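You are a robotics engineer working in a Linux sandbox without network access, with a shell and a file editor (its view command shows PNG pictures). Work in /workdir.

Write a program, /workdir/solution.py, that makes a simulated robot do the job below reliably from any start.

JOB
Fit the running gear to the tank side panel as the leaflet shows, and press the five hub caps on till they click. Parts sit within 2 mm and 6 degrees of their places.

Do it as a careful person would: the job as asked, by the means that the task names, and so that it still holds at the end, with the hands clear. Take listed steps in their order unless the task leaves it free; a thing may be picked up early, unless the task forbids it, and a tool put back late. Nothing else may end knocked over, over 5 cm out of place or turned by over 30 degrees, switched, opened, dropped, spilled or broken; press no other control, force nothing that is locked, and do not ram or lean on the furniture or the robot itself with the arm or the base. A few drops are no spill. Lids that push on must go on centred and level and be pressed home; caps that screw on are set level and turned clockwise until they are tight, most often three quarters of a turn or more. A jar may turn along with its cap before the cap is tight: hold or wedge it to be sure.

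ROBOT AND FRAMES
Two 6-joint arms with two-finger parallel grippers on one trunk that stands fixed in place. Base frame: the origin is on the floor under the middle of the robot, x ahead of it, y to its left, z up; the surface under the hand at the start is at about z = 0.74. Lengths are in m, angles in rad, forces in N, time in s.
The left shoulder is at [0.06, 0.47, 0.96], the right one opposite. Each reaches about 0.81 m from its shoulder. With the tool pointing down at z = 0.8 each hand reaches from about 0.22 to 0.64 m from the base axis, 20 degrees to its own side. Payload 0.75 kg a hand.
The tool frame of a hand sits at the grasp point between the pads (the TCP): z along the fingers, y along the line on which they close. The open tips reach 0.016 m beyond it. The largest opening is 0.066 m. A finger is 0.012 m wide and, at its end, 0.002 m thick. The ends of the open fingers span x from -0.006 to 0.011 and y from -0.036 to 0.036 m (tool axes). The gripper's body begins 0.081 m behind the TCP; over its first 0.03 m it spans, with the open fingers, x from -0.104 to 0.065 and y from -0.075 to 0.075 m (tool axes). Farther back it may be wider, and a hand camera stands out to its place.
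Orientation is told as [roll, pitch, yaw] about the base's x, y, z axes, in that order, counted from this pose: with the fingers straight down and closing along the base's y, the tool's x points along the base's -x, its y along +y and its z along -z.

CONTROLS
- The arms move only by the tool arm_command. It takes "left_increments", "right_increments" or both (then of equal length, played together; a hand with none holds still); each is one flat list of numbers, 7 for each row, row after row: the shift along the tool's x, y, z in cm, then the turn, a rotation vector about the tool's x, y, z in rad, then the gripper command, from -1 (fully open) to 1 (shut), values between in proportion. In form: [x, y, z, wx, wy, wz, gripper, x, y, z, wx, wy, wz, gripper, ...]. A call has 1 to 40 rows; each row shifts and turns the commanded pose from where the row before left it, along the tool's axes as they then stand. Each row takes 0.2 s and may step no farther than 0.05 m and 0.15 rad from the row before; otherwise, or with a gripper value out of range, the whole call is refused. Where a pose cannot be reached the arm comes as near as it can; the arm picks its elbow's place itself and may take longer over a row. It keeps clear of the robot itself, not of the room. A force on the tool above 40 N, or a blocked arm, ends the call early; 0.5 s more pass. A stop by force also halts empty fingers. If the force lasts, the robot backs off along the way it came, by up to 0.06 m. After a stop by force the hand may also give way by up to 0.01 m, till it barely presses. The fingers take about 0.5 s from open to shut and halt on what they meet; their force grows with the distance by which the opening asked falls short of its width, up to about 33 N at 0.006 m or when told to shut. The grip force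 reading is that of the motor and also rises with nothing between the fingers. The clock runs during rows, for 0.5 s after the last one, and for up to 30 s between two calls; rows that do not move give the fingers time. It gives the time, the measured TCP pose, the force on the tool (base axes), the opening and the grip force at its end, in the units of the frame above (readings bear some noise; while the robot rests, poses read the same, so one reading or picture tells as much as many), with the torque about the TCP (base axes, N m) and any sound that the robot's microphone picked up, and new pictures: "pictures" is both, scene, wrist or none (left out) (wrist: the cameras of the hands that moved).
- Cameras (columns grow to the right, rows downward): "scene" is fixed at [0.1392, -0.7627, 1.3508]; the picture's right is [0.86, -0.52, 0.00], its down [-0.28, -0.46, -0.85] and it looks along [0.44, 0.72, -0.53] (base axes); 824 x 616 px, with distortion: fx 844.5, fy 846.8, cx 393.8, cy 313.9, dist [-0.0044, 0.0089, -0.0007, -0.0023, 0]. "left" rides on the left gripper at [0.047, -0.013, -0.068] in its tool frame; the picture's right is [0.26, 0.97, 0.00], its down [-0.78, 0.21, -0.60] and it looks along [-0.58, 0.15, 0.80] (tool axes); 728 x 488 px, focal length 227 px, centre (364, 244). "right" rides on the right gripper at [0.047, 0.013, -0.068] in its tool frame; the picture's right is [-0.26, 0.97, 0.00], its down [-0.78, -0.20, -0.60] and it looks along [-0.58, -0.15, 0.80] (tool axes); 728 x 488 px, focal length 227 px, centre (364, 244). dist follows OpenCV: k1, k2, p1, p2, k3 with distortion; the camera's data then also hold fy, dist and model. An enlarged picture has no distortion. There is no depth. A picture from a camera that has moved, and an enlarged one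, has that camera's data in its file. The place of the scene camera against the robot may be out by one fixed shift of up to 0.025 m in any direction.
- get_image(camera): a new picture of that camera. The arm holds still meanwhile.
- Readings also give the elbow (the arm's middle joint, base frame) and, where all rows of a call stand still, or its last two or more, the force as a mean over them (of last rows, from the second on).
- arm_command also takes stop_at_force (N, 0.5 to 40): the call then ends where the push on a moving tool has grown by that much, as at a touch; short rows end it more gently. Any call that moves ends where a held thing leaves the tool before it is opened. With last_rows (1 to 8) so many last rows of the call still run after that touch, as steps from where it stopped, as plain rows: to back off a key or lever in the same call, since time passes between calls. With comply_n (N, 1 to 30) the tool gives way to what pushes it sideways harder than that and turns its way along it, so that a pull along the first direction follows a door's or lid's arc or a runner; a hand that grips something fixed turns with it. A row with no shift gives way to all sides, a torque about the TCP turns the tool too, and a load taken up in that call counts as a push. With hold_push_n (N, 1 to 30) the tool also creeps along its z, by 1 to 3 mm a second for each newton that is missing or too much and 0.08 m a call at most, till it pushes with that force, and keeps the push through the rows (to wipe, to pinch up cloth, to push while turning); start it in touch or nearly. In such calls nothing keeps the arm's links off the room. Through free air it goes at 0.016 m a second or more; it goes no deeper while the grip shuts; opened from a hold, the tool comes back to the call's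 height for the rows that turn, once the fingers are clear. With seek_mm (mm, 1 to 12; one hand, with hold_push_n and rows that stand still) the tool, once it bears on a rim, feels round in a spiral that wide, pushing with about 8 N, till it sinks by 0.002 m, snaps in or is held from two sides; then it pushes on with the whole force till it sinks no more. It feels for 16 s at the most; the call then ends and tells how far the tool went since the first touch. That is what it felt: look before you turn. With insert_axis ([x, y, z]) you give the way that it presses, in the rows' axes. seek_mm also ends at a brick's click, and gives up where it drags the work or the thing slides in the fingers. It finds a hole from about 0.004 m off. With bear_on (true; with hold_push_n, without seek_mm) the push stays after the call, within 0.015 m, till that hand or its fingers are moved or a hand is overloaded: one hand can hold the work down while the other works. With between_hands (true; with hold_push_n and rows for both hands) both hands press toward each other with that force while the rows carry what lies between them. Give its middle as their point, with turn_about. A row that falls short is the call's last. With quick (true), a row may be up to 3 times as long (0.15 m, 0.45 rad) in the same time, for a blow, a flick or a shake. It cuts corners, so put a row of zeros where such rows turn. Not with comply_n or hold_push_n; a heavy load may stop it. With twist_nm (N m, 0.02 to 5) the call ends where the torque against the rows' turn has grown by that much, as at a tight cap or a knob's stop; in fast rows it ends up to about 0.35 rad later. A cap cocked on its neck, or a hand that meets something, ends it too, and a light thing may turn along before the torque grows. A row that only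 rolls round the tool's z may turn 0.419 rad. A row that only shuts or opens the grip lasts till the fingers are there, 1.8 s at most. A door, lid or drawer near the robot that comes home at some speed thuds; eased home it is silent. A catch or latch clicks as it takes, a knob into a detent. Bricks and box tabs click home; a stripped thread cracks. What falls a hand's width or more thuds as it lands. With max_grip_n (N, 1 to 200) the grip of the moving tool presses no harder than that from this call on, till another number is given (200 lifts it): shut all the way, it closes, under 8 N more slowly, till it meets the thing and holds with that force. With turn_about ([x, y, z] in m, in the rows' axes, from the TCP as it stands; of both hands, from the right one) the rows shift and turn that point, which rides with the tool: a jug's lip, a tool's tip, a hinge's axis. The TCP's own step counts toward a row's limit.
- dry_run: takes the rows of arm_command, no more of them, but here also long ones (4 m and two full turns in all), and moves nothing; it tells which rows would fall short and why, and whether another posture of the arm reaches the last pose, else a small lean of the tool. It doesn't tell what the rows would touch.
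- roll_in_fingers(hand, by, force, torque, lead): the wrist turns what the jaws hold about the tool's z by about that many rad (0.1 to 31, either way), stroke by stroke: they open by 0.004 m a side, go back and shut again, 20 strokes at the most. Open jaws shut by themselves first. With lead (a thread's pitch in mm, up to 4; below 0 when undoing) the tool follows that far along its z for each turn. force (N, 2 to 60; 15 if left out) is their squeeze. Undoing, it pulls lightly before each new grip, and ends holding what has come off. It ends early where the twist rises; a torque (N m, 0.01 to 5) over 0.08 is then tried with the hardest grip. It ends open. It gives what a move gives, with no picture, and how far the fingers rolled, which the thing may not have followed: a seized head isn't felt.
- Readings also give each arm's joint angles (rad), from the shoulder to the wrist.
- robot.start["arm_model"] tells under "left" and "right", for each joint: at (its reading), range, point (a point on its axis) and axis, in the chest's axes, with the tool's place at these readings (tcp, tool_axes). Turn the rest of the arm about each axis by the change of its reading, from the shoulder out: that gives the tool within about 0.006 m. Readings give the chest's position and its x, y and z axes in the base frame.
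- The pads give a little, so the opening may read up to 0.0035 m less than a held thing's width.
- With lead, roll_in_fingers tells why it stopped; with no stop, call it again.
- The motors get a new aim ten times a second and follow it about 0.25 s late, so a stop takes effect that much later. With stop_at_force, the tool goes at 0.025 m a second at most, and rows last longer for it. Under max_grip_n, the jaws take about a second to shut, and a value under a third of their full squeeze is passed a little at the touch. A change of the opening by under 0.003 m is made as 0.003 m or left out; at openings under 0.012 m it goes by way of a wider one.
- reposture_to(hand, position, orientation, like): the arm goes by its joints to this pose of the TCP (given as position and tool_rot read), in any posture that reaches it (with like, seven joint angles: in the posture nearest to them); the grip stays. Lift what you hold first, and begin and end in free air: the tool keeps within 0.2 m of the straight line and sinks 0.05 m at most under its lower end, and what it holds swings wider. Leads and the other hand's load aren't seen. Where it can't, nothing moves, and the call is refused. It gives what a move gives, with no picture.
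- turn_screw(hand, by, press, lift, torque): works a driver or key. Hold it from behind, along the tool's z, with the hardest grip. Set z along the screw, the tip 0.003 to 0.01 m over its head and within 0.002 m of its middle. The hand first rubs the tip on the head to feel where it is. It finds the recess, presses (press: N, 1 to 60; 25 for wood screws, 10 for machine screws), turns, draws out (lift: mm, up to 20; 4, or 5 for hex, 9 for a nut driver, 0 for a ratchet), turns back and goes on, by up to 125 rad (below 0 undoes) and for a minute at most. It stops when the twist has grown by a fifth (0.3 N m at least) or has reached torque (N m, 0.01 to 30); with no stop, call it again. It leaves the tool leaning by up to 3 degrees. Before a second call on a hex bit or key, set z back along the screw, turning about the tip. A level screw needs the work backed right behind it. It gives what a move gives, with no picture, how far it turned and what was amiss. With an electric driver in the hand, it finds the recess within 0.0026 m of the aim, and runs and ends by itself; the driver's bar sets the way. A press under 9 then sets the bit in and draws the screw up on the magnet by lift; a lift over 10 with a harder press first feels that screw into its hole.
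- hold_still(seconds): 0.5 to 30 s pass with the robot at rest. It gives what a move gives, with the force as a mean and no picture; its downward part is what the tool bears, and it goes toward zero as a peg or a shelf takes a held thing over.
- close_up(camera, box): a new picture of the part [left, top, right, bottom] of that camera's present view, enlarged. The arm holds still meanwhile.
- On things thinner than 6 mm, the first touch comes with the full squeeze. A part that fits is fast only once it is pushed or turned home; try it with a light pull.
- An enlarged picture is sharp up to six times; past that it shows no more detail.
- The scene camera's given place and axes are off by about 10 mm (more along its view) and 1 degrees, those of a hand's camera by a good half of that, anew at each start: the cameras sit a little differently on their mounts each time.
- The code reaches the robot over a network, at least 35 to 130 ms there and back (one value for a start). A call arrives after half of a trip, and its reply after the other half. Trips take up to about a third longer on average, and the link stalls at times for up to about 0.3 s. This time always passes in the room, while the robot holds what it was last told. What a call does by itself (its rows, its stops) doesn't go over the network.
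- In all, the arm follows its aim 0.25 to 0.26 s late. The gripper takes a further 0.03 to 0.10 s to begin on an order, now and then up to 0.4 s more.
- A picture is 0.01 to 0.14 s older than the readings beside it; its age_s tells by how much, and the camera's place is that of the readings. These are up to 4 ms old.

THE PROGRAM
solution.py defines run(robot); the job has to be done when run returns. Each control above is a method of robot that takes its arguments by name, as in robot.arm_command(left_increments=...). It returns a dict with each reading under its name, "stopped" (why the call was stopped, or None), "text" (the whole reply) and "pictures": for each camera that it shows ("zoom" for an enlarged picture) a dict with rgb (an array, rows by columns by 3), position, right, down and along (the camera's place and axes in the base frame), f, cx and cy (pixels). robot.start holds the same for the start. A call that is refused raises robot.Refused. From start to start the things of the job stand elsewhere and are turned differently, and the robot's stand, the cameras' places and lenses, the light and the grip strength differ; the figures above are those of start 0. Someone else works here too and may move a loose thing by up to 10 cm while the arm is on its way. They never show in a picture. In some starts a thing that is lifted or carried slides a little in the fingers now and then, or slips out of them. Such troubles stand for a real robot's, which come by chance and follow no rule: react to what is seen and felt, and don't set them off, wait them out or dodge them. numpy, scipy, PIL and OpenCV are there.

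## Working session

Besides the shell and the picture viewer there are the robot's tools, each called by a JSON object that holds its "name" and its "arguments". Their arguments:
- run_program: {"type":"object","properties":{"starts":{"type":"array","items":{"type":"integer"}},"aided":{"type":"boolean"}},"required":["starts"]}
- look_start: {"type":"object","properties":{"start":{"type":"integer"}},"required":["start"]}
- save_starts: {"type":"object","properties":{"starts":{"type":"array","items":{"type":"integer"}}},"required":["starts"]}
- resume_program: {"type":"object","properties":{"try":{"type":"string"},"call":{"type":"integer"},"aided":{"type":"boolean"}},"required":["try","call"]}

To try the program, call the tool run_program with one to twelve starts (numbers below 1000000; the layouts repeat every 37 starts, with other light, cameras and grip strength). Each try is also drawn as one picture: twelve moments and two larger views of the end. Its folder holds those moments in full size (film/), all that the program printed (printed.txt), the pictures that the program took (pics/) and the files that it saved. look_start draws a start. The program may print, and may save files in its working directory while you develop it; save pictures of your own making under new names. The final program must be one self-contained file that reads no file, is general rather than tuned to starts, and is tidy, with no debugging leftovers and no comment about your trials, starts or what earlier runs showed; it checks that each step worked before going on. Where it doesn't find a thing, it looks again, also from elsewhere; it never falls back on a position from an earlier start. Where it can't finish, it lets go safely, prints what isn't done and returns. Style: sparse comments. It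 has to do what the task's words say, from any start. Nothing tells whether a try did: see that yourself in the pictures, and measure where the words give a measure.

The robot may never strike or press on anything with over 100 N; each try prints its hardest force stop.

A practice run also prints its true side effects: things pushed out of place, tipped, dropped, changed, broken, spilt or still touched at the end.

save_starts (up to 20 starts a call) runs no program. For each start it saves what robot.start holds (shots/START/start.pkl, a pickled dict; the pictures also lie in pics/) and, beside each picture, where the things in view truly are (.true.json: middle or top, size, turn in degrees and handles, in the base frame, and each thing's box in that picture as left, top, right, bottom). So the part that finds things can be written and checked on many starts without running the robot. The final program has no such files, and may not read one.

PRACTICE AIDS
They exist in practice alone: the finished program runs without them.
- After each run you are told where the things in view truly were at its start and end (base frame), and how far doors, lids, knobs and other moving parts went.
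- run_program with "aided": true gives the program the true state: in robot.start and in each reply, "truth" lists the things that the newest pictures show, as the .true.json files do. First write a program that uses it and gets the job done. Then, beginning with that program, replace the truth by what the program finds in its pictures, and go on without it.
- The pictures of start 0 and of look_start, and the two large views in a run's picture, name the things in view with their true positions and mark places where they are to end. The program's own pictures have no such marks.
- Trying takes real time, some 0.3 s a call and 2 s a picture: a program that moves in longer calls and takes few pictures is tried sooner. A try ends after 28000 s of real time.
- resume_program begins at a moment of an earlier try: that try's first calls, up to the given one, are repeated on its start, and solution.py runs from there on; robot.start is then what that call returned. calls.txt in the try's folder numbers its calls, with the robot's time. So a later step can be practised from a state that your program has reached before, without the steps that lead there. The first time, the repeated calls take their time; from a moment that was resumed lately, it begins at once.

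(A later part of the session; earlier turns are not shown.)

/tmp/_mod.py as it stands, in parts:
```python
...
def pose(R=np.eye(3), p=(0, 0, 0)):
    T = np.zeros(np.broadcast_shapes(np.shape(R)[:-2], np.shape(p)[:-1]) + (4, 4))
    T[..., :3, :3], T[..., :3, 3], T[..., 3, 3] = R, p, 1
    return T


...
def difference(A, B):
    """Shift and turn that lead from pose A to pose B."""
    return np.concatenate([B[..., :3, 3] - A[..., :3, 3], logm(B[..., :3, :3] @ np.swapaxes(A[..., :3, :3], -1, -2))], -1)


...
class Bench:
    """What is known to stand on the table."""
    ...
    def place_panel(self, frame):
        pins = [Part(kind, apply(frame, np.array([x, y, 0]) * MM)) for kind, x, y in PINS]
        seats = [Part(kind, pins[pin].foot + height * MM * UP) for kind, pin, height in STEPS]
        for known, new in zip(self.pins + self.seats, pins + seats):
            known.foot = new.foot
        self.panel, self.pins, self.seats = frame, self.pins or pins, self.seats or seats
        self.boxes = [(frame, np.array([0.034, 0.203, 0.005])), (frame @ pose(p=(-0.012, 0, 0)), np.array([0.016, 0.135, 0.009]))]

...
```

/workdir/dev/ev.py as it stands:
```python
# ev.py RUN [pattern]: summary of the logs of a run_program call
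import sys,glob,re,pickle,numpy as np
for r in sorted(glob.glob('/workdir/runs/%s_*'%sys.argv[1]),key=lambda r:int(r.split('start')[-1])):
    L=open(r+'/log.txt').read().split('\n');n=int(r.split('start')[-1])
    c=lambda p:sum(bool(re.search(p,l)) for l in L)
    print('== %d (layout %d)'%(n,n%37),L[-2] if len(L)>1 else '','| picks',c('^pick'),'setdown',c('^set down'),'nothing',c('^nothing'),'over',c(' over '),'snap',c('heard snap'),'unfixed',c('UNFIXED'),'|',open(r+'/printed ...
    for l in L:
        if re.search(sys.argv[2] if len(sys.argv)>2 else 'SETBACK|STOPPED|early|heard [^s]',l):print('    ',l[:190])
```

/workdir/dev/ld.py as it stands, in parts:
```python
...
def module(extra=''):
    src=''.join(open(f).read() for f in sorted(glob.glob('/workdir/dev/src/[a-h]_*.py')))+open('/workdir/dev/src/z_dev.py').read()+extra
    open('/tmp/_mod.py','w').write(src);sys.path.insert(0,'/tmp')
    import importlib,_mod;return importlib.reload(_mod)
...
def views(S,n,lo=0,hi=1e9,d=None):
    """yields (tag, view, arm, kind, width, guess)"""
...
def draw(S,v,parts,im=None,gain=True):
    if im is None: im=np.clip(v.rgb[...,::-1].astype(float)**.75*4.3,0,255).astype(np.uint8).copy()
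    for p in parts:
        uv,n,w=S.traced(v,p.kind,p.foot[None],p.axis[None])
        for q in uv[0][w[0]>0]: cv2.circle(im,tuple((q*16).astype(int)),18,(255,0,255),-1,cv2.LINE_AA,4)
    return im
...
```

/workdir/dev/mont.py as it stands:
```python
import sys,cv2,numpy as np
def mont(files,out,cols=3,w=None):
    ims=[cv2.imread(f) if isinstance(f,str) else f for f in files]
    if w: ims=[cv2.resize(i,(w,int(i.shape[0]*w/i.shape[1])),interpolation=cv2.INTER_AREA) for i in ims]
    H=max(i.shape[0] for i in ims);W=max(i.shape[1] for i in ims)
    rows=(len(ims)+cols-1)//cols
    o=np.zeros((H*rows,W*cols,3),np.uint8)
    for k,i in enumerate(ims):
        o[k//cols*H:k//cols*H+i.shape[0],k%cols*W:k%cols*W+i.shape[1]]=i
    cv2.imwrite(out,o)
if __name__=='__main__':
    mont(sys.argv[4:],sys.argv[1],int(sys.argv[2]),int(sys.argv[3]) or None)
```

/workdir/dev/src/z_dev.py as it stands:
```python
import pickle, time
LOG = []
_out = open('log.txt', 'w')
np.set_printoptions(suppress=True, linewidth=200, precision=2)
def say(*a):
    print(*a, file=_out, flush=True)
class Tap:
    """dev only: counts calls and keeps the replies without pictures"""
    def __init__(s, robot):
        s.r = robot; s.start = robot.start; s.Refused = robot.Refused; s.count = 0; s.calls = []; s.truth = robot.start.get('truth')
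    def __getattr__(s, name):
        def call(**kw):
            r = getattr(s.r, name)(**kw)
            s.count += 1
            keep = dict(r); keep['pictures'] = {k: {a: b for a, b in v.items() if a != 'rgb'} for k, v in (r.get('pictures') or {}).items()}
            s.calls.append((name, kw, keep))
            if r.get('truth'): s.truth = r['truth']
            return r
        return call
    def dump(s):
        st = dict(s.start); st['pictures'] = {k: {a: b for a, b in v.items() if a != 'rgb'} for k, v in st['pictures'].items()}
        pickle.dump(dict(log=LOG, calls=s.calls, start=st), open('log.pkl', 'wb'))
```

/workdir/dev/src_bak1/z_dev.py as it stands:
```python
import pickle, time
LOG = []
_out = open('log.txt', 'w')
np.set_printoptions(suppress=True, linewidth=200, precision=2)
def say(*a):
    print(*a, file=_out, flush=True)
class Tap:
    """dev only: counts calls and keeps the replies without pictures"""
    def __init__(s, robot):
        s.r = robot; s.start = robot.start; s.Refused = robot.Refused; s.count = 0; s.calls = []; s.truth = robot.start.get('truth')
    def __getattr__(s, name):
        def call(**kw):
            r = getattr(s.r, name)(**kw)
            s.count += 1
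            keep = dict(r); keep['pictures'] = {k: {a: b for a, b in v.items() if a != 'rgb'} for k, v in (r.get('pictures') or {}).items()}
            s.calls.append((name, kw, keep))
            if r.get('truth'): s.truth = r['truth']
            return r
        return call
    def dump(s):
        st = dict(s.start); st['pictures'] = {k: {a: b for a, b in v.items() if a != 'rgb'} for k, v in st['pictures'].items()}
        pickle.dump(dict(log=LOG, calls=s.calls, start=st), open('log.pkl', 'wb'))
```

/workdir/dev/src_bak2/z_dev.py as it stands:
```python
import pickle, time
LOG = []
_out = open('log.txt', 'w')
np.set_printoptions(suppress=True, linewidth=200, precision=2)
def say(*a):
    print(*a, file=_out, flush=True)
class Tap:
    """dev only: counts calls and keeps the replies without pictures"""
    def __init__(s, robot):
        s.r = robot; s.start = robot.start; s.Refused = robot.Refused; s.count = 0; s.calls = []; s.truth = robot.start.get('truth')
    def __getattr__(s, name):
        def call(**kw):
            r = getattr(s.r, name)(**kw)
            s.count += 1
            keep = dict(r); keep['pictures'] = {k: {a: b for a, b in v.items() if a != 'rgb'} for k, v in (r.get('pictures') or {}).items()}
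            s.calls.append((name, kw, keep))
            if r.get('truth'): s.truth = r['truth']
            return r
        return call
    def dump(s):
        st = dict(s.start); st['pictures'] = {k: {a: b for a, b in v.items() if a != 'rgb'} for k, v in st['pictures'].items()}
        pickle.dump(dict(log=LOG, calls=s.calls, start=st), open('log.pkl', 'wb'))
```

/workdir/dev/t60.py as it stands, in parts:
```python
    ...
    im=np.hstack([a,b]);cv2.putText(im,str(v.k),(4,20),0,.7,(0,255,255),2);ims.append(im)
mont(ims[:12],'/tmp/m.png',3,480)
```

{"name": "run_program", "arguments": {"starts": [174,175,176,177,178,179,180,181,182,183,184,185]}}

```text
start 174: the program ran to its end; ended at 820 s after 684 calls; force stops 0; side effects: none; picture: runs/035_start174/film.png
truly, at the start (base frame, m): rubber-tyred road wheel middle [0.546, -0.198, 0.759], turned 155.0 degrees; steel-rimmed road wheel middle [0.294, 0.202, 0.759], turned 88.0 degrees; steel-rimmed road wheel middle [0.528, -0.322, 0.759], turned -25.0 degrees; steel-rimmed road wheel middle [0.395, 0.376, 0.759], turned -126.0 degrees; rubber-tyred road wheel middle [0.417, 0.226, 0.759], turned -42.0 degrees; final drive cover middle [0.417, 0.15, 0.753], turned 89.0 degrees; drive wheel middle [0.42, 0.078, 0.758], turned 124.0 degrees; small idler wheel middle [0.4, -0.279, 0.758], turned -76.0 degrees; hub cap middle [0.569, 0.081, 0.754], turned -69.0 degrees; hub cap middle [0.295, -0.005, 0.754], turned 32.0 degrees; hub cap middle [0.397, -0.082, 0.754], turned 159.0 degrees; hub cap middle [0.38, -0.116, 0.754], turned 38.0 degrees; hub cap middle [0.295, 0.272, 0.754], turned -23.0 degrees; wheels project board middle [0.435, 0.05, 0.746], turned -90.0 degrees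; tank side panel middle [0.507, 0.05, 0.766], turned -90.0 degrees; wheels leaflet middle [0.766, 0.011, 0.873], turned -95.0 degrees
truly, at the end (base frame, m): rubber-tyred road wheel middle [0.492, -0.063, 0.768], turned -175.0 degrees; steel-rimmed road wheel middle [0.491, 0.057, 0.768], turned 67.0 degrees; steel-rimmed road wheel middle [0.492, -0.007, 0.768], turned -17.0 degrees; steel-rimmed road wheel middle [0.491, 0.112, 0.768], turned 168.0 degrees; rubber-tyred road wheel middle [0.491, 0.166, 0.768], turned -82.0 degrees; final drive cover middle [0.515, 0.218, 0.757], turned 99.0 degrees; drive wheel middle [0.515, 0.218, 0.772], turned 126.0 degrees; small idler wheel middle [0.517, -0.118, 0.769], turned -65.0 degrees; hub cap middle [0.491, 0.112, 0.786], turned -67.0 degrees; hub cap middle [0.491, 0.058, 0.786], turned 47.0 degrees; hub cap middle [0.491, -0.006, 0.786], turned 175.0 degrees; hub cap middle [0.491, -0.062, 0.786], turned 35.0 degrees; hub cap middle [0.491, 0.166, 0.786], turned -15.0 degrees; duster middle [0.531, -0.612, 0.756], its own corners [[0.473, -0.676, 0.741], [0.433, -0.604, 0.743], [0.617, -0.594, 0.741], [0.597, -0.681, 0.741]], 27% lying open
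Setback: the part is no longer there
All parts are fitted and the caps are pressed home.

start 175: the program ran to its end; ended at 1077 s after 771 calls; force stops 0; side effects: none; picture: runs/035_start175/film.png
truly, at the start (base frame, m): rubber-tyred road wheel middle [0.534, -0.391, 0.751], turned 104.0 degrees; steel-rimmed road wheel middle [0.402, 0.006, 0.759], turned 75.0 degrees; steel-rimmed road wheel middle [0.454, -0.216, 0.759], turned -63.0 degrees; steel-rimmed road wheel middle [0.37, 0.391, 0.759], turned -55.0 degrees; rubber-tyred road wheel middle [0.4, 0.307, 0.759], turned 3.0 degrees; final drive cover middle [0.526, 0.433, 0.753], turned 172.0 degrees; drive wheel middle [0.279, -0.189, 0.756], turned 28.0 degrees; small idler wheel middle [0.596, -0.212, 0.755], turned 83.0 degrees; hub cap middle [0.3, 0.153, 0.754], turned 92.0 degrees; hub cap middle [0.3, 0.259, 0.754], turned 163.0 degrees; hub cap middle [0.326, 0.058, 0.754], turned 28.0 degrees; hub cap middle [0.569, 0.049, 0.754], turned -86.0 degrees; hub cap middle [0.447, -0.077, 0.754], turned -169.0 degrees; wheels project board middle [0.435, 0.05, 0.746], turned -90.0 degrees; tank side panel middle [0.507, 0.05, 0.766], turned -90.0 degrees
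truly, at the end (base frame, m): rubber-tyred road wheel middle [0.492, -0.062, 0.768], turned 162.0 degrees; steel-rimmed road wheel middle [0.492, 0.058, 0.768], turned 59.0 degrees; steel-rimmed road wheel middle [0.492, -0.006, 0.768], turned -76.0 degrees; steel-rimmed road wheel middle [0.492, 0.112, 0.768], turned -120.0 degrees; rubber-tyred road wheel middle [0.492, 0.166, 0.768], turned -45.0 degrees; final drive cover middle [0.516, 0.218, 0.757], turned 145.0 degrees; drive wheel middle [0.515, 0.218, 0.772], turned 15.0 degrees; small idler wheel middle [0.517, -0.117, 0.769], turned 80.0 degrees; hub cap middle [0.492, 0.112, 0.786], turned 107.0 degrees; hub cap middle [0.492, 0.166, 0.786], turned 167.0 degrees; hub cap middle [0.492, 0.058, 0.786], turned 48.0 degrees; hub cap middle [0.492, -0.006, 0.786], turned -92.0 degrees; hub cap middle [0.492, -0.062, 0.786], turned -156.0 degrees; duster middle [0.531, -0.612, 0.756], its own corners [[0.473, -0.676, 0.741], [0.433, -0.604, 0.743], [0.617, -0.594, 0.741], [0.597, -0.681, 0.741]], 27% lying open
All parts are fitted and the caps are pressed home.

start 176: the program ran to its end; ended at 756 s after 624 calls; force stops 0; side effects: none; picture: runs/035_start176/film.png
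truly, at the start (base frame, m): rubber-tyred road wheel middle [0.365, -0.365, 0.759], turned -125.0 degrees; steel-rimmed road wheel middle [0.368, 0.187, 0.759], turned 67.0 degrees; steel-rimmed road wheel middle [0.481, -0.458, 0.757], turned -128.0 degrees; steel-rimmed road wheel middle [0.405, 0.308, 0.759], turned -180.0 degrees; rubber-tyred road wheel middle [0.382, 0.076, 0.759], turned 78.0 degrees; final drive cover middle [0.41, -0.028, 0.753], turned -45.0 degrees; drive wheel middle [0.277, -0.038, 0.756], turned -87.0 degrees; small idler wheel middle [0.438, -0.305, 0.758], turned -38.0 degrees; hub cap middle [0.338, 0.251, 0.754], turned -143.0 degrees; hub cap middle [0.595, -0.083, 0.746], turned -174.0 degrees; hub cap middle [0.31, 0.012, 0.754], turned -37.0 degrees; hub cap middle [0.355, -0.277, 0.754], turned -5.0 degrees; hub cap middle [0.416, -0.217, 0.754], turned 34.0 degrees; wheels project board middle [0.435, -0.05, 0.746], turned -90.0 degrees; tank side panel middle [0.508, -0.05, 0.766], turned -90.0 degrees
truly, at the end (base frame, m): rubber-tyred road wheel middle [0.492, -0.162, 0.768], turned -74.0 degrees; steel-rimmed road wheel middle [0.492, -0.043, 0.768], turned -151.0 degrees; steel-rimmed road wheel middle [0.492, -0.107, 0.768], turned 7.0 degrees; steel-rimmed road wheel middle [0.492, 0.012, 0.768], turned -58.0 degrees; rubber-tyred road wheel middle [0.491, 0.066, 0.768], turned 55.0 degrees; drive wheel middle [0.515, 0.118, 0.772], turned 33.0 degrees; small idler wheel middle [0.517, -0.218, 0.769], turned -27.0 degrees; hub cap middle [0.491, 0.066, 0.786], turned -153.0 degrees; hub cap middle [0.491, -0.042, 0.786], turned -142.0 degrees; hub cap middle [0.491, 0.012, 0.786], turned -22.0 degrees;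 hub cap middle [0.491, -0.162, 0.786], turned 0.0 degrees; hub cap middle [0.491, -0.106, 0.786], turned 43.0 degrees
All parts are fitted and the caps are pressed home.

start 177: the program ran to its end; ended at 725 s after 625 calls; force stops 0; side effects: none; picture: runs/035_start177/film.png
truly, at the start (base frame, m): rubber-tyred road wheel middle [0.515, -0.312, 0.759], turned -65.0 degrees; steel-rimmed road wheel middle [0.438, 0.227, 0.759], turned 63.0 degrees; steel-rimmed road wheel middle [0.563, -0.231, 0.759], turned 94.0 degrees; steel-rimmed road wheel middle [0.589, 0.318, 0.758], turned -44.0 degrees; rubber-tyred road wheel middle [0.407, 0.372, 0.759], turned 32.0 degrees; final drive cover middle [0.505, 0.409, 0.753], turned -5.0 degrees; drive wheel middle [0.317, -0.131, 0.758], turned 167.0 degrees; small idler wheel middle [0.372, -0.299, 0.758], turned 15.0 degrees; hub cap middle [0.496, 0.308, 0.754], turned -56.0 degrees; hub cap middle [0.448, -0.001, 0.754], turned -140.0 degrees; hub cap middle [0.313, -0.187, 0.754], turned -116.0 degrees; hub cap middle [0.38, 0.173, 0.754], turned 148.0 degrees; hub cap middle [0.417, 0.127, 0.754], turned 29.0 degrees; wheels project board middle [0.435, 0.05, 0.746], turned -90.0 degrees; tank side panel middle [0.507, 0.05, 0.766], turned -90.0 degrees
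truly, at the end (base frame, m): rubber-tyred road wheel middle [0.491, -0.061, 0.768], turned -12.0 degrees; steel-rimmed road wheel middle [0.491, 0.059, 0.768], turned 37.0 degrees; steel-rimmed road wheel middle [0.491, -0.006, 0.768], turned 120.0 degrees; steel-rimmed road wheel middle [0.491, 0.112, 0.768], turned -98.0 degrees; rubber-tyred road wheel middle [0.491, 0.166, 0.768], turned -30.0 degrees; final drive cover middle [0.515, 0.218, 0.757], turned -31.0 degrees; drive wheel middle [0.515, 0.218, 0.772], turned -153.0 degrees; small idler wheel middle [0.516, -0.118, 0.769], turned 23.0 degrees; hub cap middle [0.491, 0.166, 0.786], turned -69.0 degrees; hub cap middle [0.491, -0.006, 0.786], turned -117.0 degrees; hub cap middle [0.491, -0.062, 0.786], turned -124.0 degrees; hub cap middle [0.491, 0.112, 0.786], turned 153.0 degrees; hub cap middle [0.491, 0.058, 0.786], turned 27.0 degrees; duster middle [0.531, -0.612, 0.756], its own corners [[0.473, -0.676, 0.741], [0.433, -0.604, 0.743], [0.618, -0.593, 0.741], [0.597, -0.681, 0.741]], 27% lying open
All parts are fitted and the caps are pressed home.

start 178: the program ran to its end; ended at 881 s after 715 calls; force stops 0; side effects: none; picture: runs/035_start178/film.png
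truly, at the start (base frame, m): rubber-tyred road wheel middle [0.511, -0.24, 0.759], turned -86.0 degrees; steel-rimmed road wheel middle [0.441, 0.246, 0.759], turned 59.0 degrees; steel-rimmed road wheel middle [0.421, -0.315, 0.759], turned 119.0 degrees; steel-rimmed road wheel middle [0.41, 0.075, 0.759], turned -150.0 degrees; rubber-tyred road wheel middle [0.387, -0.105, 0.759], turned 155.0 degrees; final drive cover middle [0.528, 0.357, 0.753], turned 9.0 degrees; drive wheel middle [0.306, -0.099, 0.758], turned 140.0 degrees; small idler wheel middle [0.528, -0.392, 0.758], turned -119.0 degrees; hub cap middle [0.417, 0.183, 0.754], turned 141.0 degrees; hub cap middle [0.437, 0.336, 0.754], turned -9.0 degrees; hub cap middle [0.324, 0.226, 0.754], turned -44.0 degrees; hub cap middle [0.582, 0.033, 0.754], turned 25.0 degrees; hub cap middle [0.259, 0.029, 0.746], turned -40.0 degrees; wheels project board middle [0.435, 0.0, 0.746], turned -90.0 degrees; tank side panel middle [0.507, 0.0, 0.766], turned -90.0 degrees
truly, at the end (base frame, m): rubber-tyred road wheel middle [0.491, -0.112, 0.768], turned -47.0 degrees; steel-rimmed road wheel middle [0.492, 0.062, 0.768], turned 18.0 degrees; steel-rimmed road wheel middle [0.491, -0.055, 0.768], turned 169.0 degrees; steel-rimmed road wheel middle [0.491, 0.009, 0.768], turned -145.0 degrees; rubber-tyred road wheel middle [0.491, 0.117, 0.768], turned 140.0 degrees; final drive cover middle [0.515, 0.168, 0.757], turned -12.0 degrees; drive wheel middle [0.515, 0.168, 0.772], turned 167.0 degrees; small idler wheel middle [0.515, -0.168, 0.769], turned -96.0 degrees; hub cap middle [0.491, 0.008, 0.786], turned 139.0 degrees; hub cap middle [0.491, 0.116, 0.786], turned -23.0 degrees; hub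 cap middle [0.491, 0.062, 0.786], turned -45.0 degrees; hub cap middle [0.491, -0.056, 0.786], turned 17.0 degrees; hub cap middle [0.491, -0.112, 0.786], turned 174.0 degrees
Setback: the part has slid in the fingers
Setback: the part has left the fingers
All parts are fitted and the caps are pressed home.

start 179: the program ran to its end; ended at 265 s after 105 calls; force stops 0; side effects: none; picture: runs/035_start179/film.png
truly, at the start (base frame, m): rubber-tyred road wheel middle [0.596, -0.237, 0.751], turned -175.0 degrees; steel-rimmed road wheel middle [0.492, 0.555, 0.759], turned 160.0 degrees; steel-rimmed road wheel middle [0.416, -0.129, 0.759], turned -158.0 degrees; steel-rimmed road wheel middle [0.632, 0.456, 0.759], turned -96.0 degrees; rubber-tyred road wheel middle [0.318, 0.386, 0.756], turned 164.0 degrees; final drive cover middle [0.417, 0.532, 0.753], turned -116.0 degrees; drive wheel middle [0.372, 0.037, 0.758], turned -180.0 degrees; small idler wheel middle [0.605, -0.159, 0.758], turned 102.0 degrees; hub cap middle [0.516, 0.413, 0.754], turned 87.0 degrees; hub cap middle [0.48, 0.064, 0.754], turned -49.0 degrees; hub cap middle [0.388, 0.363, 0.754], turned -38.0 degrees; hub cap middle [0.325, -0.076, 0.746], turned 112.0 degrees; hub cap middle [0.617, 0.064, 0.754], turned 57.0 degrees; wheels project board middle [0.485, 0.2, 0.746], turned -90.0 degrees; tank side panel middle [0.557, 0.2, 0.766], turned -90.0 degrees; wheels leaflet middle [0.756, 0.133, 0.873], turned -90.0 degrees
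truly, at the end (base frame, m): rubber-tyred road wheel middle [0.596, -0.237, 0.751], turned -175.0 degrees; steel-rimmed road wheel middle [0.492, 0.555, 0.759], turned 160.0 degrees; steel-rimmed road wheel middle [0.416, -0.129, 0.759], turned -158.0 degrees; steel-rimmed road wheel middle [0.632, 0.456, 0.759], turned -96.0 degrees; rubber-tyred road wheel middle [0.318, 0.386, 0.756], turned 164.0 degrees; final drive cover middle [0.417, 0.532, 0.753], turned -116.0 degrees; drive wheel middle [0.372, 0.037, 0.758], turned -180.0 degrees; small idler wheel middle [0.605, -0.159, 0.758], turned 102.0 degrees; hub cap middle [0.516, 0.413, 0.754], turned 87.0 degrees; hub cap middle [0.48, 0.064, 0.754], turned -49.0 degrees; hub cap middle [0.388, 0.363, 0.754], turned -38.0 degrees; hub cap middle [0.325, -0.076, 0.746], turned 112.0 degrees; hub cap middle [0.617, 0.064, 0.754], turned 57.0 degrees; wheels project board middle [0.485, 0.2, 0.746], turned -90.0 degrees; duster middle [0.581, -0.462, 0.756], its own corners [[0.523, -0.526, 0.741], [0.483, -0.454, 0.743], [0.668, -0.443, 0.741], [0.647, -0.531, 0.741]], 27% lying open; tank side panel middle [0.557, 0.2, 0.766], turned -90.0 degrees
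Giving up: the panel cannot be found
Not fitted: final drive cover, drive wheel, idler wheel, rubber-tyred wheel, rubber-tyred wheel, steel-rimmed wheel, steel-rimmed wheel, steel-rimmed wheel, hub cap, hub cap, hub cap, hub cap, hub cap

start 180: the program ran to its end; ended at 808 s after 623 calls; force stops 0; side effects: none; picture: runs/035_start180/film.png
truly, at the start (base frame, m): rubber-tyred road wheel middle [0.624, -0.196, 0.759], turned -73.0 degrees; steel-rimmed road wheel middle [0.648, 0.389, 0.756], turned -153.0 degrees; steel-rimmed road wheel middle [0.593, -0.355, 0.751], turned -20.0 degrees; steel-rimmed road wheel middle [0.425, 0.386, 0.759], turned 126.0 degrees; rubber-tyred road wheel middle [0.319, 0.236, 0.756], turned 110.0 degrees; final drive cover middle [0.559, 0.428, 0.753], turned -45.0 degrees; drive wheel middle [0.4, 0.235, 0.758], turned 164.0 degrees; small idler wheel middle [0.453, -0.236, 0.758], turned 101.0 degrees; hub cap middle [0.349, 0.302, 0.754], turned 9.0 degrees; hub cap middle [0.424, 0.286, 0.754], turned -93.0 degrees; hub cap middle [0.661, 0.324, 0.746], turned 18.0 degrees; hub cap middle [0.326, 0.06, 0.746], turned 26.0 degrees; hub cap middle [0.504, 0.146, 0.754], turned -39.0 degrees; wheels project board middle [0.485, 0.1, 0.746], turned -90.0 degrees; tank side panel middle [0.557, 0.1, 0.766], turned -90.0 degrees
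truly, at the end (base frame, m): rubber-tyred road wheel middle [0.541, -0.013, 0.768], turned -29.0 degrees; steel-rimmed road wheel middle [0.541, 0.162, 0.768], turned 104.0 degrees; steel-rimmed road wheel middle [0.541, 0.043, 0.768], turned -50.0 degrees; steel-rimmed road wheel middle [0.541, 0.108, 0.768], turned 136.0 degrees; rubber-tyred road wheel middle [0.541, 0.215, 0.768], turned 1.0 degrees; final drive cover middle [0.565, 0.268, 0.757], turned -58.0 degrees; drive wheel middle [0.565, 0.267, 0.772], turned -178.0 degrees; small idler wheel middle [0.565, -0.068, 0.769], turned 54.0 degrees; hub cap middle [0.541, 0.216, 0.786], turned 8.0 degrees; hub cap middle [0.541, 0.162, 0.786], turned -97.0 degrees; hub cap middle [0.541, 0.044, 0.786], turned -64.0 degrees; hub cap middle [0.541, -0.012, 0.786], turned 61.0 degrees; hub cap middle [0.541, 0.108, 0.786], turned -75.0 degrees; duster middle [0.581, -0.562, 0.756], its own corners [[0.523, -0.626, 0.741], [0.483, -0.554, 0.743], [0.667, -0.544, 0.741], [0.647, -0.631, 0.741]], 27% lying open
All parts are fitted and the caps are pressed home.

start 181: the program ran to its end; ended at 982 s after 785 calls; force stops 0; side effects: none; picture: runs/035_start181/film.png
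truly, at the start (base frame, m): rubber-tyred road wheel middle [0.568, -0.268, 0.759], turned 106.0 degrees; steel-rimmed road wheel middle [0.374, 0.344, 0.759], turned 65.0 degrees; steel-rimmed road wheel middle [0.4, -0.301, 0.759], turned 38.0 degrees; steel-rimmed road wheel middle [0.277, 0.135, 0.757], turned -33.0 degrees; rubber-tyred road wheel middle [0.428, 0.002, 0.759], turned -149.0 degrees; final drive cover middle [0.441, 0.185, 0.753], turned 10.0 degrees; drive wheel middle [0.578, -0.196, 0.758], turned 105.0 degrees; small idler wheel middle [0.488, -0.386, 0.758], turned -79.0 degrees; hub cap middle [0.263, 0.221, 0.746], turned 35.0 degrees; hub cap middle [0.359, -0.216, 0.754], turned -101.0 degrees; hub cap middle [0.405, 0.064, 0.754], turned -72.0 degrees; hub cap middle [0.42, -0.209, 0.754], turned 79.0 degrees; hub cap middle [0.344, -0.121, 0.754], turned 87.0 degrees; wheels project board middle [0.435, 0.0, 0.746], turned -90.0 degrees; tank side panel middle [0.507, 0.0, 0.766], turned -90.0 degrees
truly, at the end (base frame, m): rubber-tyred road wheel middle [0.491, -0.113, 0.768], turned 155.0 degrees; steel-rimmed road wheel middle [0.491, 0.062, 0.768], turned 14.0 degrees; steel-rimmed road wheel middle [0.491, -0.057, 0.768], turned 89.0 degrees; steel-rimmed road wheel middle [0.491, 0.007, 0.768], turned 63.0 degrees; rubber-tyred road wheel middle [0.491, 0.116, 0.768], turned -169.0 degrees; final drive cover middle [0.515, 0.168, 0.757], turned 17.0 degrees; drive wheel middle [0.515, 0.168, 0.772], turned 161.0 degrees; small idler wheel middle [0.516, -0.168, 0.769], turned -59.0 degrees; hub cap middle [0.491, 0.116, 0.786], turned 126.0 degrees; hub cap middle [0.491, -0.112, 0.786], turned -106.0 degrees; hub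 cap middle [0.491, 0.062, 0.786], turned -65.0 degrees; hub cap middle [0.491, -0.056, 0.786], turned 91.0 degrees; hub cap middle [0.491, 0.008, 0.786], turned 103.0 degrees
All parts are fitted and the caps are pressed home.

start 182: the program ran to its end; ended at 902 s after 670 calls; force stops 0; side effects: none; picture: runs/035_start182/film.png
truly, at the start (base frame, m): rubber-tyred road wheel middle [0.389, -0.343, 0.759], turned -46.0 degrees; steel-rimmed road wheel middle [0.406, 0.191, 0.759], turned 9.0 degrees; steel-rimmed road wheel middle [0.589, -0.333, 0.758], turned 155.0 degrees; steel-rimmed road wheel middle [0.496, 0.339, 0.759], turned 130.0 degrees; rubber-tyred road wheel middle [0.43, 0.049, 0.759], turned -163.0 degrees; final drive cover middle [0.367, 0.293, 0.753], turned 35.0 degrees; drive wheel middle [0.28, -0.014, 0.757], turned -80.0 degrees; small idler wheel middle [0.439, -0.443, 0.758], turned 79.0 degrees; hub cap middle [0.565, 0.162, 0.754], turned 155.0 degrees; hub cap middle [0.595, -0.038, 0.746], turned -99.0 degrees; hub cap middle [0.343, -0.194, 0.754], turned -112.0 degrees; hub cap middle [0.414, -0.202, 0.754], turned 114.0 degrees; hub cap middle [0.461, -0.107, 0.754], turned 21.0 degrees; wheels project board middle [0.435, -0.05, 0.746], turned -90.0 degrees; tank side panel middle [0.507, -0.05, 0.766], turned -90.0 degrees; wheels leaflet middle [0.755, -0.011, 0.873], turned -98.0 degrees
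truly, at the end (base frame, m): rubber-tyred road wheel middle [0.491, -0.163, 0.768], turned 8.0 degrees; steel-rimmed road wheel middle [0.491, -0.043, 0.768], turned 39.0 degrees; steel-rimmed road wheel middle [0.491, -0.107, 0.768], turned -161.0 degrees; steel-rimmed road wheel middle [0.491, 0.012, 0.768], turned 135.0 degrees; rubber-tyred road wheel middle [0.491, 0.066, 0.768], turned 171.0 degrees; final drive cover middle [0.515, 0.117, 0.757], turned 26.0 degrees; drive wheel middle [0.516, 0.118, 0.772], turned 40.0 degrees; small idler wheel middle [0.516, -0.218, 0.769], turned 104.0 degrees; hub cap middle [0.491, 0.066, 0.786], turned 146.0 degrees; hub cap middle [0.491, 0.012, 0.786], turned -70.0 degrees; hub cap middle [0.491, -0.106, 0.786], turned -115.0 degrees; hub cap middle [0.491, -0.162, 0.786], turned 109.0 degrees; hub cap middle [0.491, -0.042, 0.786], turned 65.0 degrees
Setback: the hand was stopped
All parts are fitted and the caps are pressed home.

start 183: the program ran to its end; ended at 846 s after 702 calls; force stops 0; side effects: none; picture: runs/035_start183/film.png
truly, at the start (base frame, m): rubber-tyred road wheel middle [0.402, -0.345, 0.759], turned 24.0 degrees; steel-rimmed road wheel middle [0.465, 0.312, 0.759], turned 140.0 degrees; steel-rimmed road wheel middle [0.564, -0.204, 0.759], turned -90.0 degrees; steel-rimmed road wheel middle [0.393, 0.444, 0.759], turned -108.0 degrees; rubber-tyred road wheel middle [0.277, 0.135, 0.757], turned 72.0 degrees; final drive cover middle [0.516, 0.448, 0.753], turned 20.0 degrees; drive wheel middle [0.421, 0.074, 0.758], turned -137.0 degrees; small idler wheel middle [0.389, -0.224, 0.758], turned 102.0 degrees; hub cap middle [0.247, 0.263, 0.748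], turned 91.0 degrees; hub cap middle [0.584, 0.29, 0.754], turned -8.0 degrees; hub cap middle [0.293, -0.105, 0.754], turned -84.0 degrees; hub cap middle [0.323, 0.042, 0.754], turned -54.0 degrees; hub cap middle [0.373, -0.127, 0.754], turned -106.0 degrees; wheels project board middle [0.435, 0.05, 0.746], turned -90.0 degrees; tank side panel middle [0.507, 0.05, 0.766], turned -90.0 degrees; wheels leaflet middle [0.745, 0.151, 0.873], turned -89.0 degrees
truly, at the end (base frame, m): rubber-tyred road wheel middle [0.491, -0.062, 0.768], turned 133.0 degrees; steel-rimmed road wheel middle [0.491, 0.058, 0.768], turned 82.0 degrees; steel-rimmed road wheel middle [0.491, -0.006, 0.768], turned -36.0 degrees; steel-rimmed road wheel middle [0.491, 0.112, 0.768], turned 176.0 degrees; rubber-tyred road wheel middle [0.491, 0.166, 0.768], turned 32.0 degrees; final drive cover middle [0.515, 0.218, 0.757], turned -15.0 degrees; drive wheel middle [0.515, 0.218, 0.772], turned -117.0 degrees; small idler wheel middle [0.516, -0.118, 0.769], turned 107.0 degrees; hub cap middle [0.491, 0.112, 0.786], turned -98.0 degrees; hub cap middle [0.491, 0.166, 0.786], turned 6.0 degrees; hub cap middle [0.491, -0.006, 0.786], turned -60.0 degrees; hub cap middle [0.491, 0.058, 0.786], turned -18.0 degrees; hub cap middle [0.491, -0.062, 0.786], turned -104.0 degrees; duster middle [0.531, -0.612, 0.756], its own corners [[0.473, -0.676, 0.741], [0.433, -0.604, 0.743], [0.618, -0.593, 0.741], [0.597, -0.681, 0.741]], 27% lying open
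All parts are fitted and the caps are pressed home.

start 184: the program ran to its end; ended at 835 s after 678 calls; force stops 0; side effects: none; picture: runs/035_start184/film.png
truly, at the start (base frame, m): rubber-tyred road wheel middle [0.603, -0.336, 0.759], turned 32.0 degrees; steel-rimmed road wheel middle [0.475, 0.009, 0.759], turned -18.0 degrees; steel-rimmed road wheel middle [0.487, -0.308, 0.759], turned -72.0 degrees; steel-rimmed road wheel middle [0.612, 0.33, 0.759], turned -78.0 degrees; rubber-tyred road wheel middle [0.355, -0.123, 0.759], turned 12.0 degrees; final drive cover middle [0.468, 0.23, 0.753], turned -19.0 degrees; drive wheel middle [0.488, -0.15, 0.758], turned -84.0 degrees; small idler wheel middle [0.603, -0.458, 0.75], turned -136.0 degrees; hub cap middle [0.376, 0.006, 0.754], turned -111.0 degrees; hub cap middle [0.484, 0.316, 0.754], turned 158.0 degrees; hub cap middle [0.437, -0.202, 0.754], turned 104.0 degrees; hub cap middle [0.323, 0.151, 0.746], turned -110.0 degrees; hub cap middle [0.519, -0.216, 0.754], turned -38.0 degrees; wheels project board middle [0.485, 0.0, 0.746], turned -90.0 degrees; tank side panel middle [0.557, 0.0, 0.766], turned -90.0 degrees
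truly, at the end (base frame, m): rubber-tyred road wheel middle [0.541, -0.112, 0.768], turned 81.0 degrees; steel-rimmed road wheel middle [0.541, 0.008, 0.768], turned -2.0 degrees; steel-rimmed road wheel middle [0.541, -0.057, 0.768], turned -82.0 degrees; steel-rimmed road wheel middle [0.541, 0.062, 0.768], turned -128.0 degrees; rubber-tyred road wheel middle [0.541, 0.115, 0.768], turned -13.0 degrees; final drive cover middle [0.565, 0.168, 0.757], turned -22.0 degrees; drive wheel middle [0.564, 0.168, 0.772], turned -49.0 degrees; small idler wheel middle [0.566, -0.168, 0.769], turned -105.0 degrees; hub cap middle [0.541, 0.008, 0.786], turned -60.0 degrees; hub cap middle [0.541, 0.116, 0.786], turned 141.0 degrees; hub cap middle [0.541, -0.056, 0.786], turned 54.0 degrees; hub cap middle [0.541, 0.062, 0.786], turned 20.0 degrees; hub cap middle [0.541, -0.112, 0.786], turned -31.0 degrees
All parts are fitted and the caps are pressed home.

start 185: the program ran to its end; ended at 945 s after 737 calls; force stops 0; side effects: none; picture: runs/035_start185/film.png
truly, at the start (base frame, m): rubber-tyred road wheel middle [0.64, -0.271, 0.758], turned -164.0 degrees; steel-rimmed road wheel middle [0.633, 0.275, 0.759], turned 97.0 degrees; steel-rimmed road wheel middle [0.583, -0.38, 0.759], turned -66.0 degrees; steel-rimmed road wheel middle [0.434, 0.28, 0.759], turned -100.0 degrees; rubber-tyred road wheel middle [0.488, 0.141, 0.759], turned -103.0 degrees; final drive cover middle [0.516, 0.238, 0.753], turned -38.0 degrees; drive wheel middle [0.321, -0.187, 0.755], turned -77.0 degrees; small idler wheel middle [0.479, -0.34, 0.758], turned 18.0 degrees; hub cap middle [0.319, -0.12, 0.748], turned 99.0 degrees; hub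 cap middle [0.369, 0.221, 0.754], turned -167.0 degrees; hub cap middle [0.65, -0.076, 0.748], turned 99.0 degrees; hub cap middle [0.462, 0.032, 0.754], turned 133.0 degrees; hub cap middle [0.48, -0.095, 0.754], turned -19.0 degrees; wheels project board middle [0.485, 0.0, 0.746], turned -90.0 degrees; tank side panel middle [0.557, 0.0, 0.766], turned -90.0 degrees
truly, at the end (base frame, m): rubber-tyred road wheel middle [0.541, -0.112, 0.768], turned -110.0 degrees; steel-rimmed road wheel middle [0.541, 0.007, 0.768], turned 55.0 degrees; steel-rimmed road wheel middle [0.541, -0.056, 0.768], turned -7.0 degrees; steel-rimmed road wheel middle [0.541, 0.062, 0.768], turned 31.0 degrees; rubber-tyred road wheel middle [0.541, 0.116, 0.768], turned -136.0 degrees; final drive cover middle [0.564, 0.168, 0.757], turned -40.0 degrees; drive wheel middle [0.564, 0.168, 0.772], turned -55.0 degrees; small idler wheel middle [0.566, -0.168, 0.769], turned 31.0 degrees; hub cap middle [0.541, -0.112, 0.786], turned -154.0 degrees; hub cap middle [0.541, 0.116, 0.786], turned -162.0 degrees; hub cap middle [0.541, 0.062, 0.786], turned 171.0 degrees; hub cap middle [0.541, 0.008, 0.786], turned 124.0 degrees; hub cap middle [0.541, -0.056, 0.786], turned -20.0 degrees
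All parts are fitted and the caps are pressed home.
```

```bash
cd /workdir/dev; cat ../runs/035_start179/log.txt | cut -c1-170; python3 ev.py 035 'SETBACK|STOPPED|heard [^s]|push home|panel moved|CRASH|  route' | grep -v "^All\|^Setb"
```

```text
board [0.5 0.2] 53.701546 48.714252
board [0.5 0.2] 26.17902 21.452803
leaflet 0.77870405 [178.5 -65.5   0. ] 0.0
panel 0.705763 [75.   0.5  0. ] -0.25
  pin [ 79.96 168.36   0.  ] 0.69
  pin [ 56.26 122.35  -0.  ] 0.43
  pin [56.42 62.49  0.  ] 0.89
  pin [56.39  8.31  0.  ] 0.87
  pin [  54.98 -110.8     0.  ] 0.36
  pin [  81.64 -167.67   -0.  ] 0.73
  errors [0.66 0.04 0.27 0.73]
leaflet 0.8139012 [178.5 -67.    0. ] 0.0
panel 0.74303794 [75.   0.5  0. ] -0.25
  pin [ 79.99 168.36   0.  ] 0.68
  pin [ 56.53 120.5    0.  ] 0.46
  pin [56.49 62.48  0.  ] 0.88
  pin [56.5   8.28  0.  ] 0.86
  pin [  54.98 -111.88   -0.  ] 0.45
  pin [  81.68 -167.69   -0.  ] 0.77
  errors [1.3  3.19 0.76 0.85 1.54 1.17]
  errors [0.65 0.3  0.28 1.55 1.29]
  errors [0.63 0.05 0.24 0.72]
leaflet 0.8350357 [178.5 -67.    0. ] 0.0
panel 0.7640684 [75.   0.5  0. ] -0.25
  pin [ 80.03 168.41   0.  ] 0.61
  pin [ 56.4  122.51  -0.  ] 0.35
  pin [56.46 62.5   0.  ] 0.89
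  pin [56.39  8.31  0.  ] 0.90
  pin [  55.03 -111.82   -0.  ] 0.48
  pin [  81.65 -167.66   -0.  ] 0.74
  errors [0.64 0.29 0.23 1.48 1.27]
  errors [0.62 0.04 0.3  0.72]
calls 105 time 264.5 cpu 15
== 174 (layout 26) calls 684 time 820.2 cpu 110 | picks 14 setdown 0 nothing 0 over 72 snap 5 unfixed 0 | Setback: the part is no longer there
     SETBACK the part is no longer there [-0.02  0.03  0.01]
== 175 (layout 27) calls 771 time 1077.1 cpu 162 | picks 13 setdown 0 nothing 4 over 57 snap 5 unfixed 0 | All parts are fitted and the caps are pressed home.
     push home hub cap [0.05 0.91 1.64] [0.75 1.02 0.95 0.01 0.86 0.07]
== 176 (layout 28) calls 624 time 756.1 cpu 103 | picks 13 setdown 0 nothing 0 over 61 snap 5 unfixed 1 | All parts are fitted and the caps are pressed home.
== 177 (layout 29) calls 625 time 724.8 cpu 107 | picks 13 setdown 0 nothing 0 over 61 snap 5 unfixed 0 | All parts are fitted and the caps are pressed home.
== 178 (layout 30) calls 715 time 880.5 cpu 132 | picks 16 setdown 2 nothing 0 over 61 snap 5 unfixed 1 | Setback: the part has slid in the fingers
     SETBACK the part has slid in the fingers None
     STOPPED right stopped in row 5 (right hand): the held thing left the tool; the commanded pose is now the measured one [] # 419
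     SETBACK the part has left the fingers [-0.02  0.08  0.08]
== 179 (layout 31) calls 105 time 264.5 cpu 15 | picks 0 setdown 0 nothing 0 over 0 snap 0 unfixed 0 | Not fitted: final drive cover, drive wheel, idler wheel, rubber-tyred wheel, rubber-tyred wheel, steel-rimmed wheel, steel-rimmed wheel, steel-rimmed wheel, hub cap, hub cap, hub cap, hub cap, hub cap
== 180 (layout 32) calls 623 time 807.6 cpu 122 | picks 14 setdown 1 nothing 1 over 49 snap 5 unfixed 0 | All parts are fitted and the caps are pressed home.
== 181 (layout 33) calls 785 time 982.4 cpu 141 | picks 16 setdown 3 nothing 0 over 68 snap 5 unfixed 1 | All parts are fitted and the caps are pressed home.
== 182 (layout 34) calls 670 time 902.3 cpu 129 | picks 14 setdown 0 nothing 1 over 55 snap 5 unfixed 0 | Setback: the hand was stopped
     STOPPED left None ["left hand out of reach, approached as far as the arm can: row 3 (row 3: the arm would meet the robot's body; short by 0.005 m and 0.0 rad)"] # 201
     SETBACK the hand was stopped [-0.16  0.04  0.01]
== 183 (layout 35) calls 702 time 846.1 cpu 118 | picks 14 setdown 1 nothing 0 over 71 snap 5 unfixed 1 | All parts are fitted and the caps are pressed home.
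== 184 (layout 36) calls 678 time 835.1 cpu 106 | picks 14 setdown 1 nothing 0 over 66 snap 5 unfixed 0 | All parts are fitted and the caps are pressed home.
== 185 (layout 0) calls 737 time 945.4 cpu 135 | picks 15 setdown 2 nothing 0 over 74 snap 5 unfixed 10 | All parts are fitted and the caps are pressed home.
```

View /workdir/runs/035_start179/film.png

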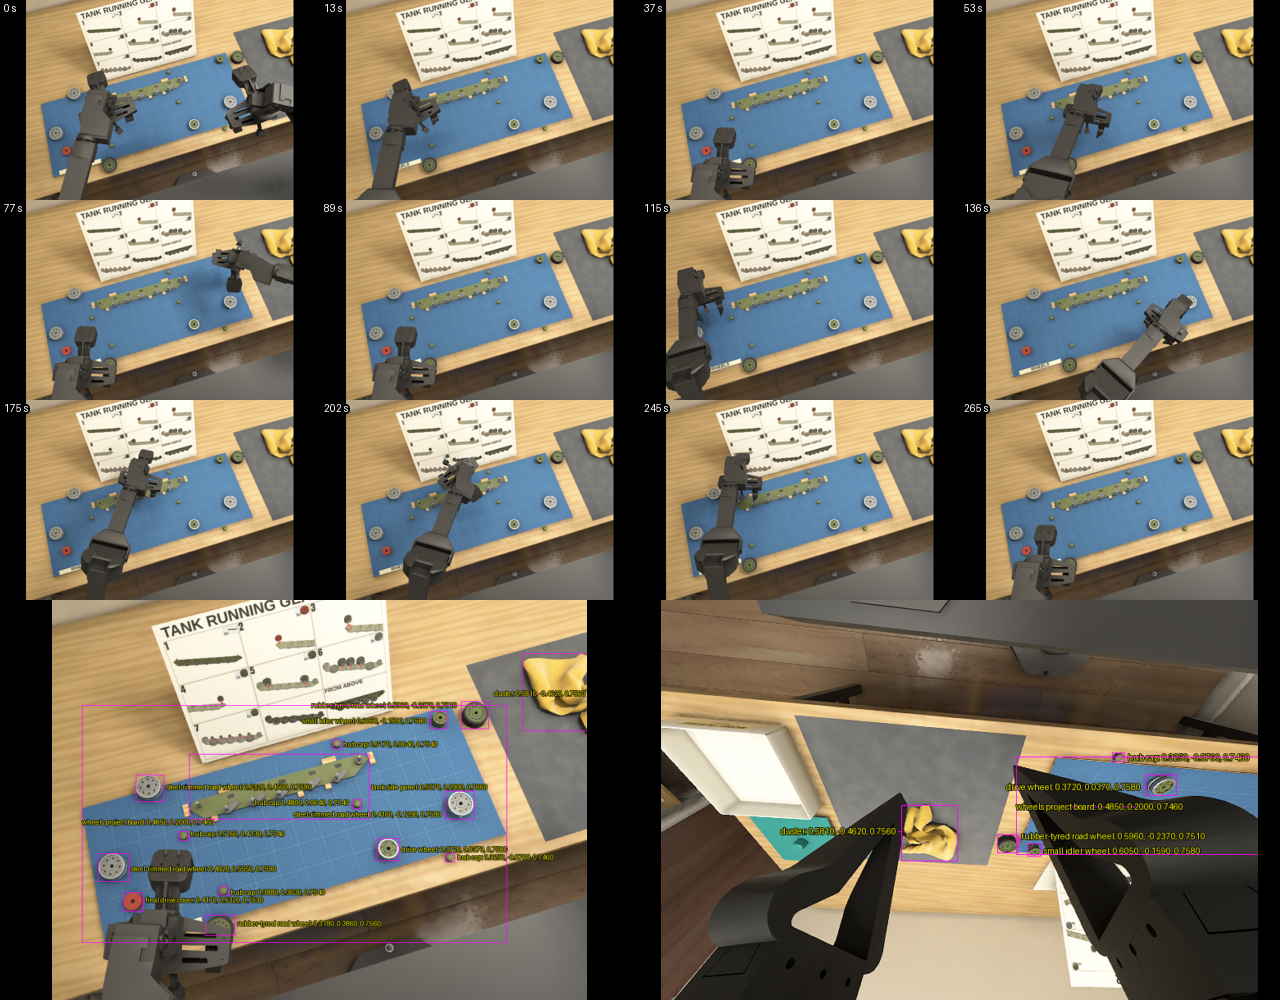

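```bash
cd /workdir/dev; cat > t62.py <<'EOF'
from ld import *
S=module()
n=sys.argv[1];lo,hi=int(sys.argv[2]),int(sys.argv[3])
d,V=views(S,n,lo,hi)
b=S.Bench();b.place_panel(S.pose(p=np.array([float(x) for x in sys.argv[4:6]]+[0])*1e-3))
ims=[]
for v in V:
    print(v.k,v.kind,v.arm,v.fixed,(v.eye*1e3).round(1), None if v.guess is None else (S.difference(v.guess,v.T)*1e3).round(1))
    im=draw(S,v,b.pins,np.ascontiguousarray(v.rgb[...,::-1]));cv2.putText(im,str(v.k),(8,28),0,.9,(0,255,255),2);ims.append(im)
mont(ims[:12],'/tmp/m.png',3,500)
EOF
python3 t62.py 035_start179 36 54 76 0.3
```

```text
37 look left True [ 34.4 132.3 160.8] [-0.4  0.2 -1.3  7.1 -3.1  6.9]
38 zoom left True [ 34.4 132.3 160.8] None
39 zoom left True [ 34.4 132.3 160.8] None
41 look left True [ -3.4  10.6 152.7] [ 0.   0.1  0.4 -0.4  2.2 -0.3]
42 zoom left True [ -3.4  10.6 152.7] None
43 zoom left True [ -3.4  10.6 152.7] None
44 zoom left True [ -3.4  10.6 152.7] None
46 look left True [  62.4 -115.   164.2] [-0.3 -0.6  0.7 -0.6  1.  -4.6]
47 zoom left True [  62.4 -115.   164.2] None
48 zoom left True [  62.4 -115.   164.2] None
50 look left True [ 11.3 251.6 188.5] [ 0.8  0.6 -1.4  8.3  2.   5.1]
52 look left True [-159.9  108.7  189.2] [-2.3  0.2 -0.  -2.7 -2.1  0.5]
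54 look left True [120.1 149.1 184.3] [ 1.7 -0.4 -0.9  3.6  8.1 -3.8]
```

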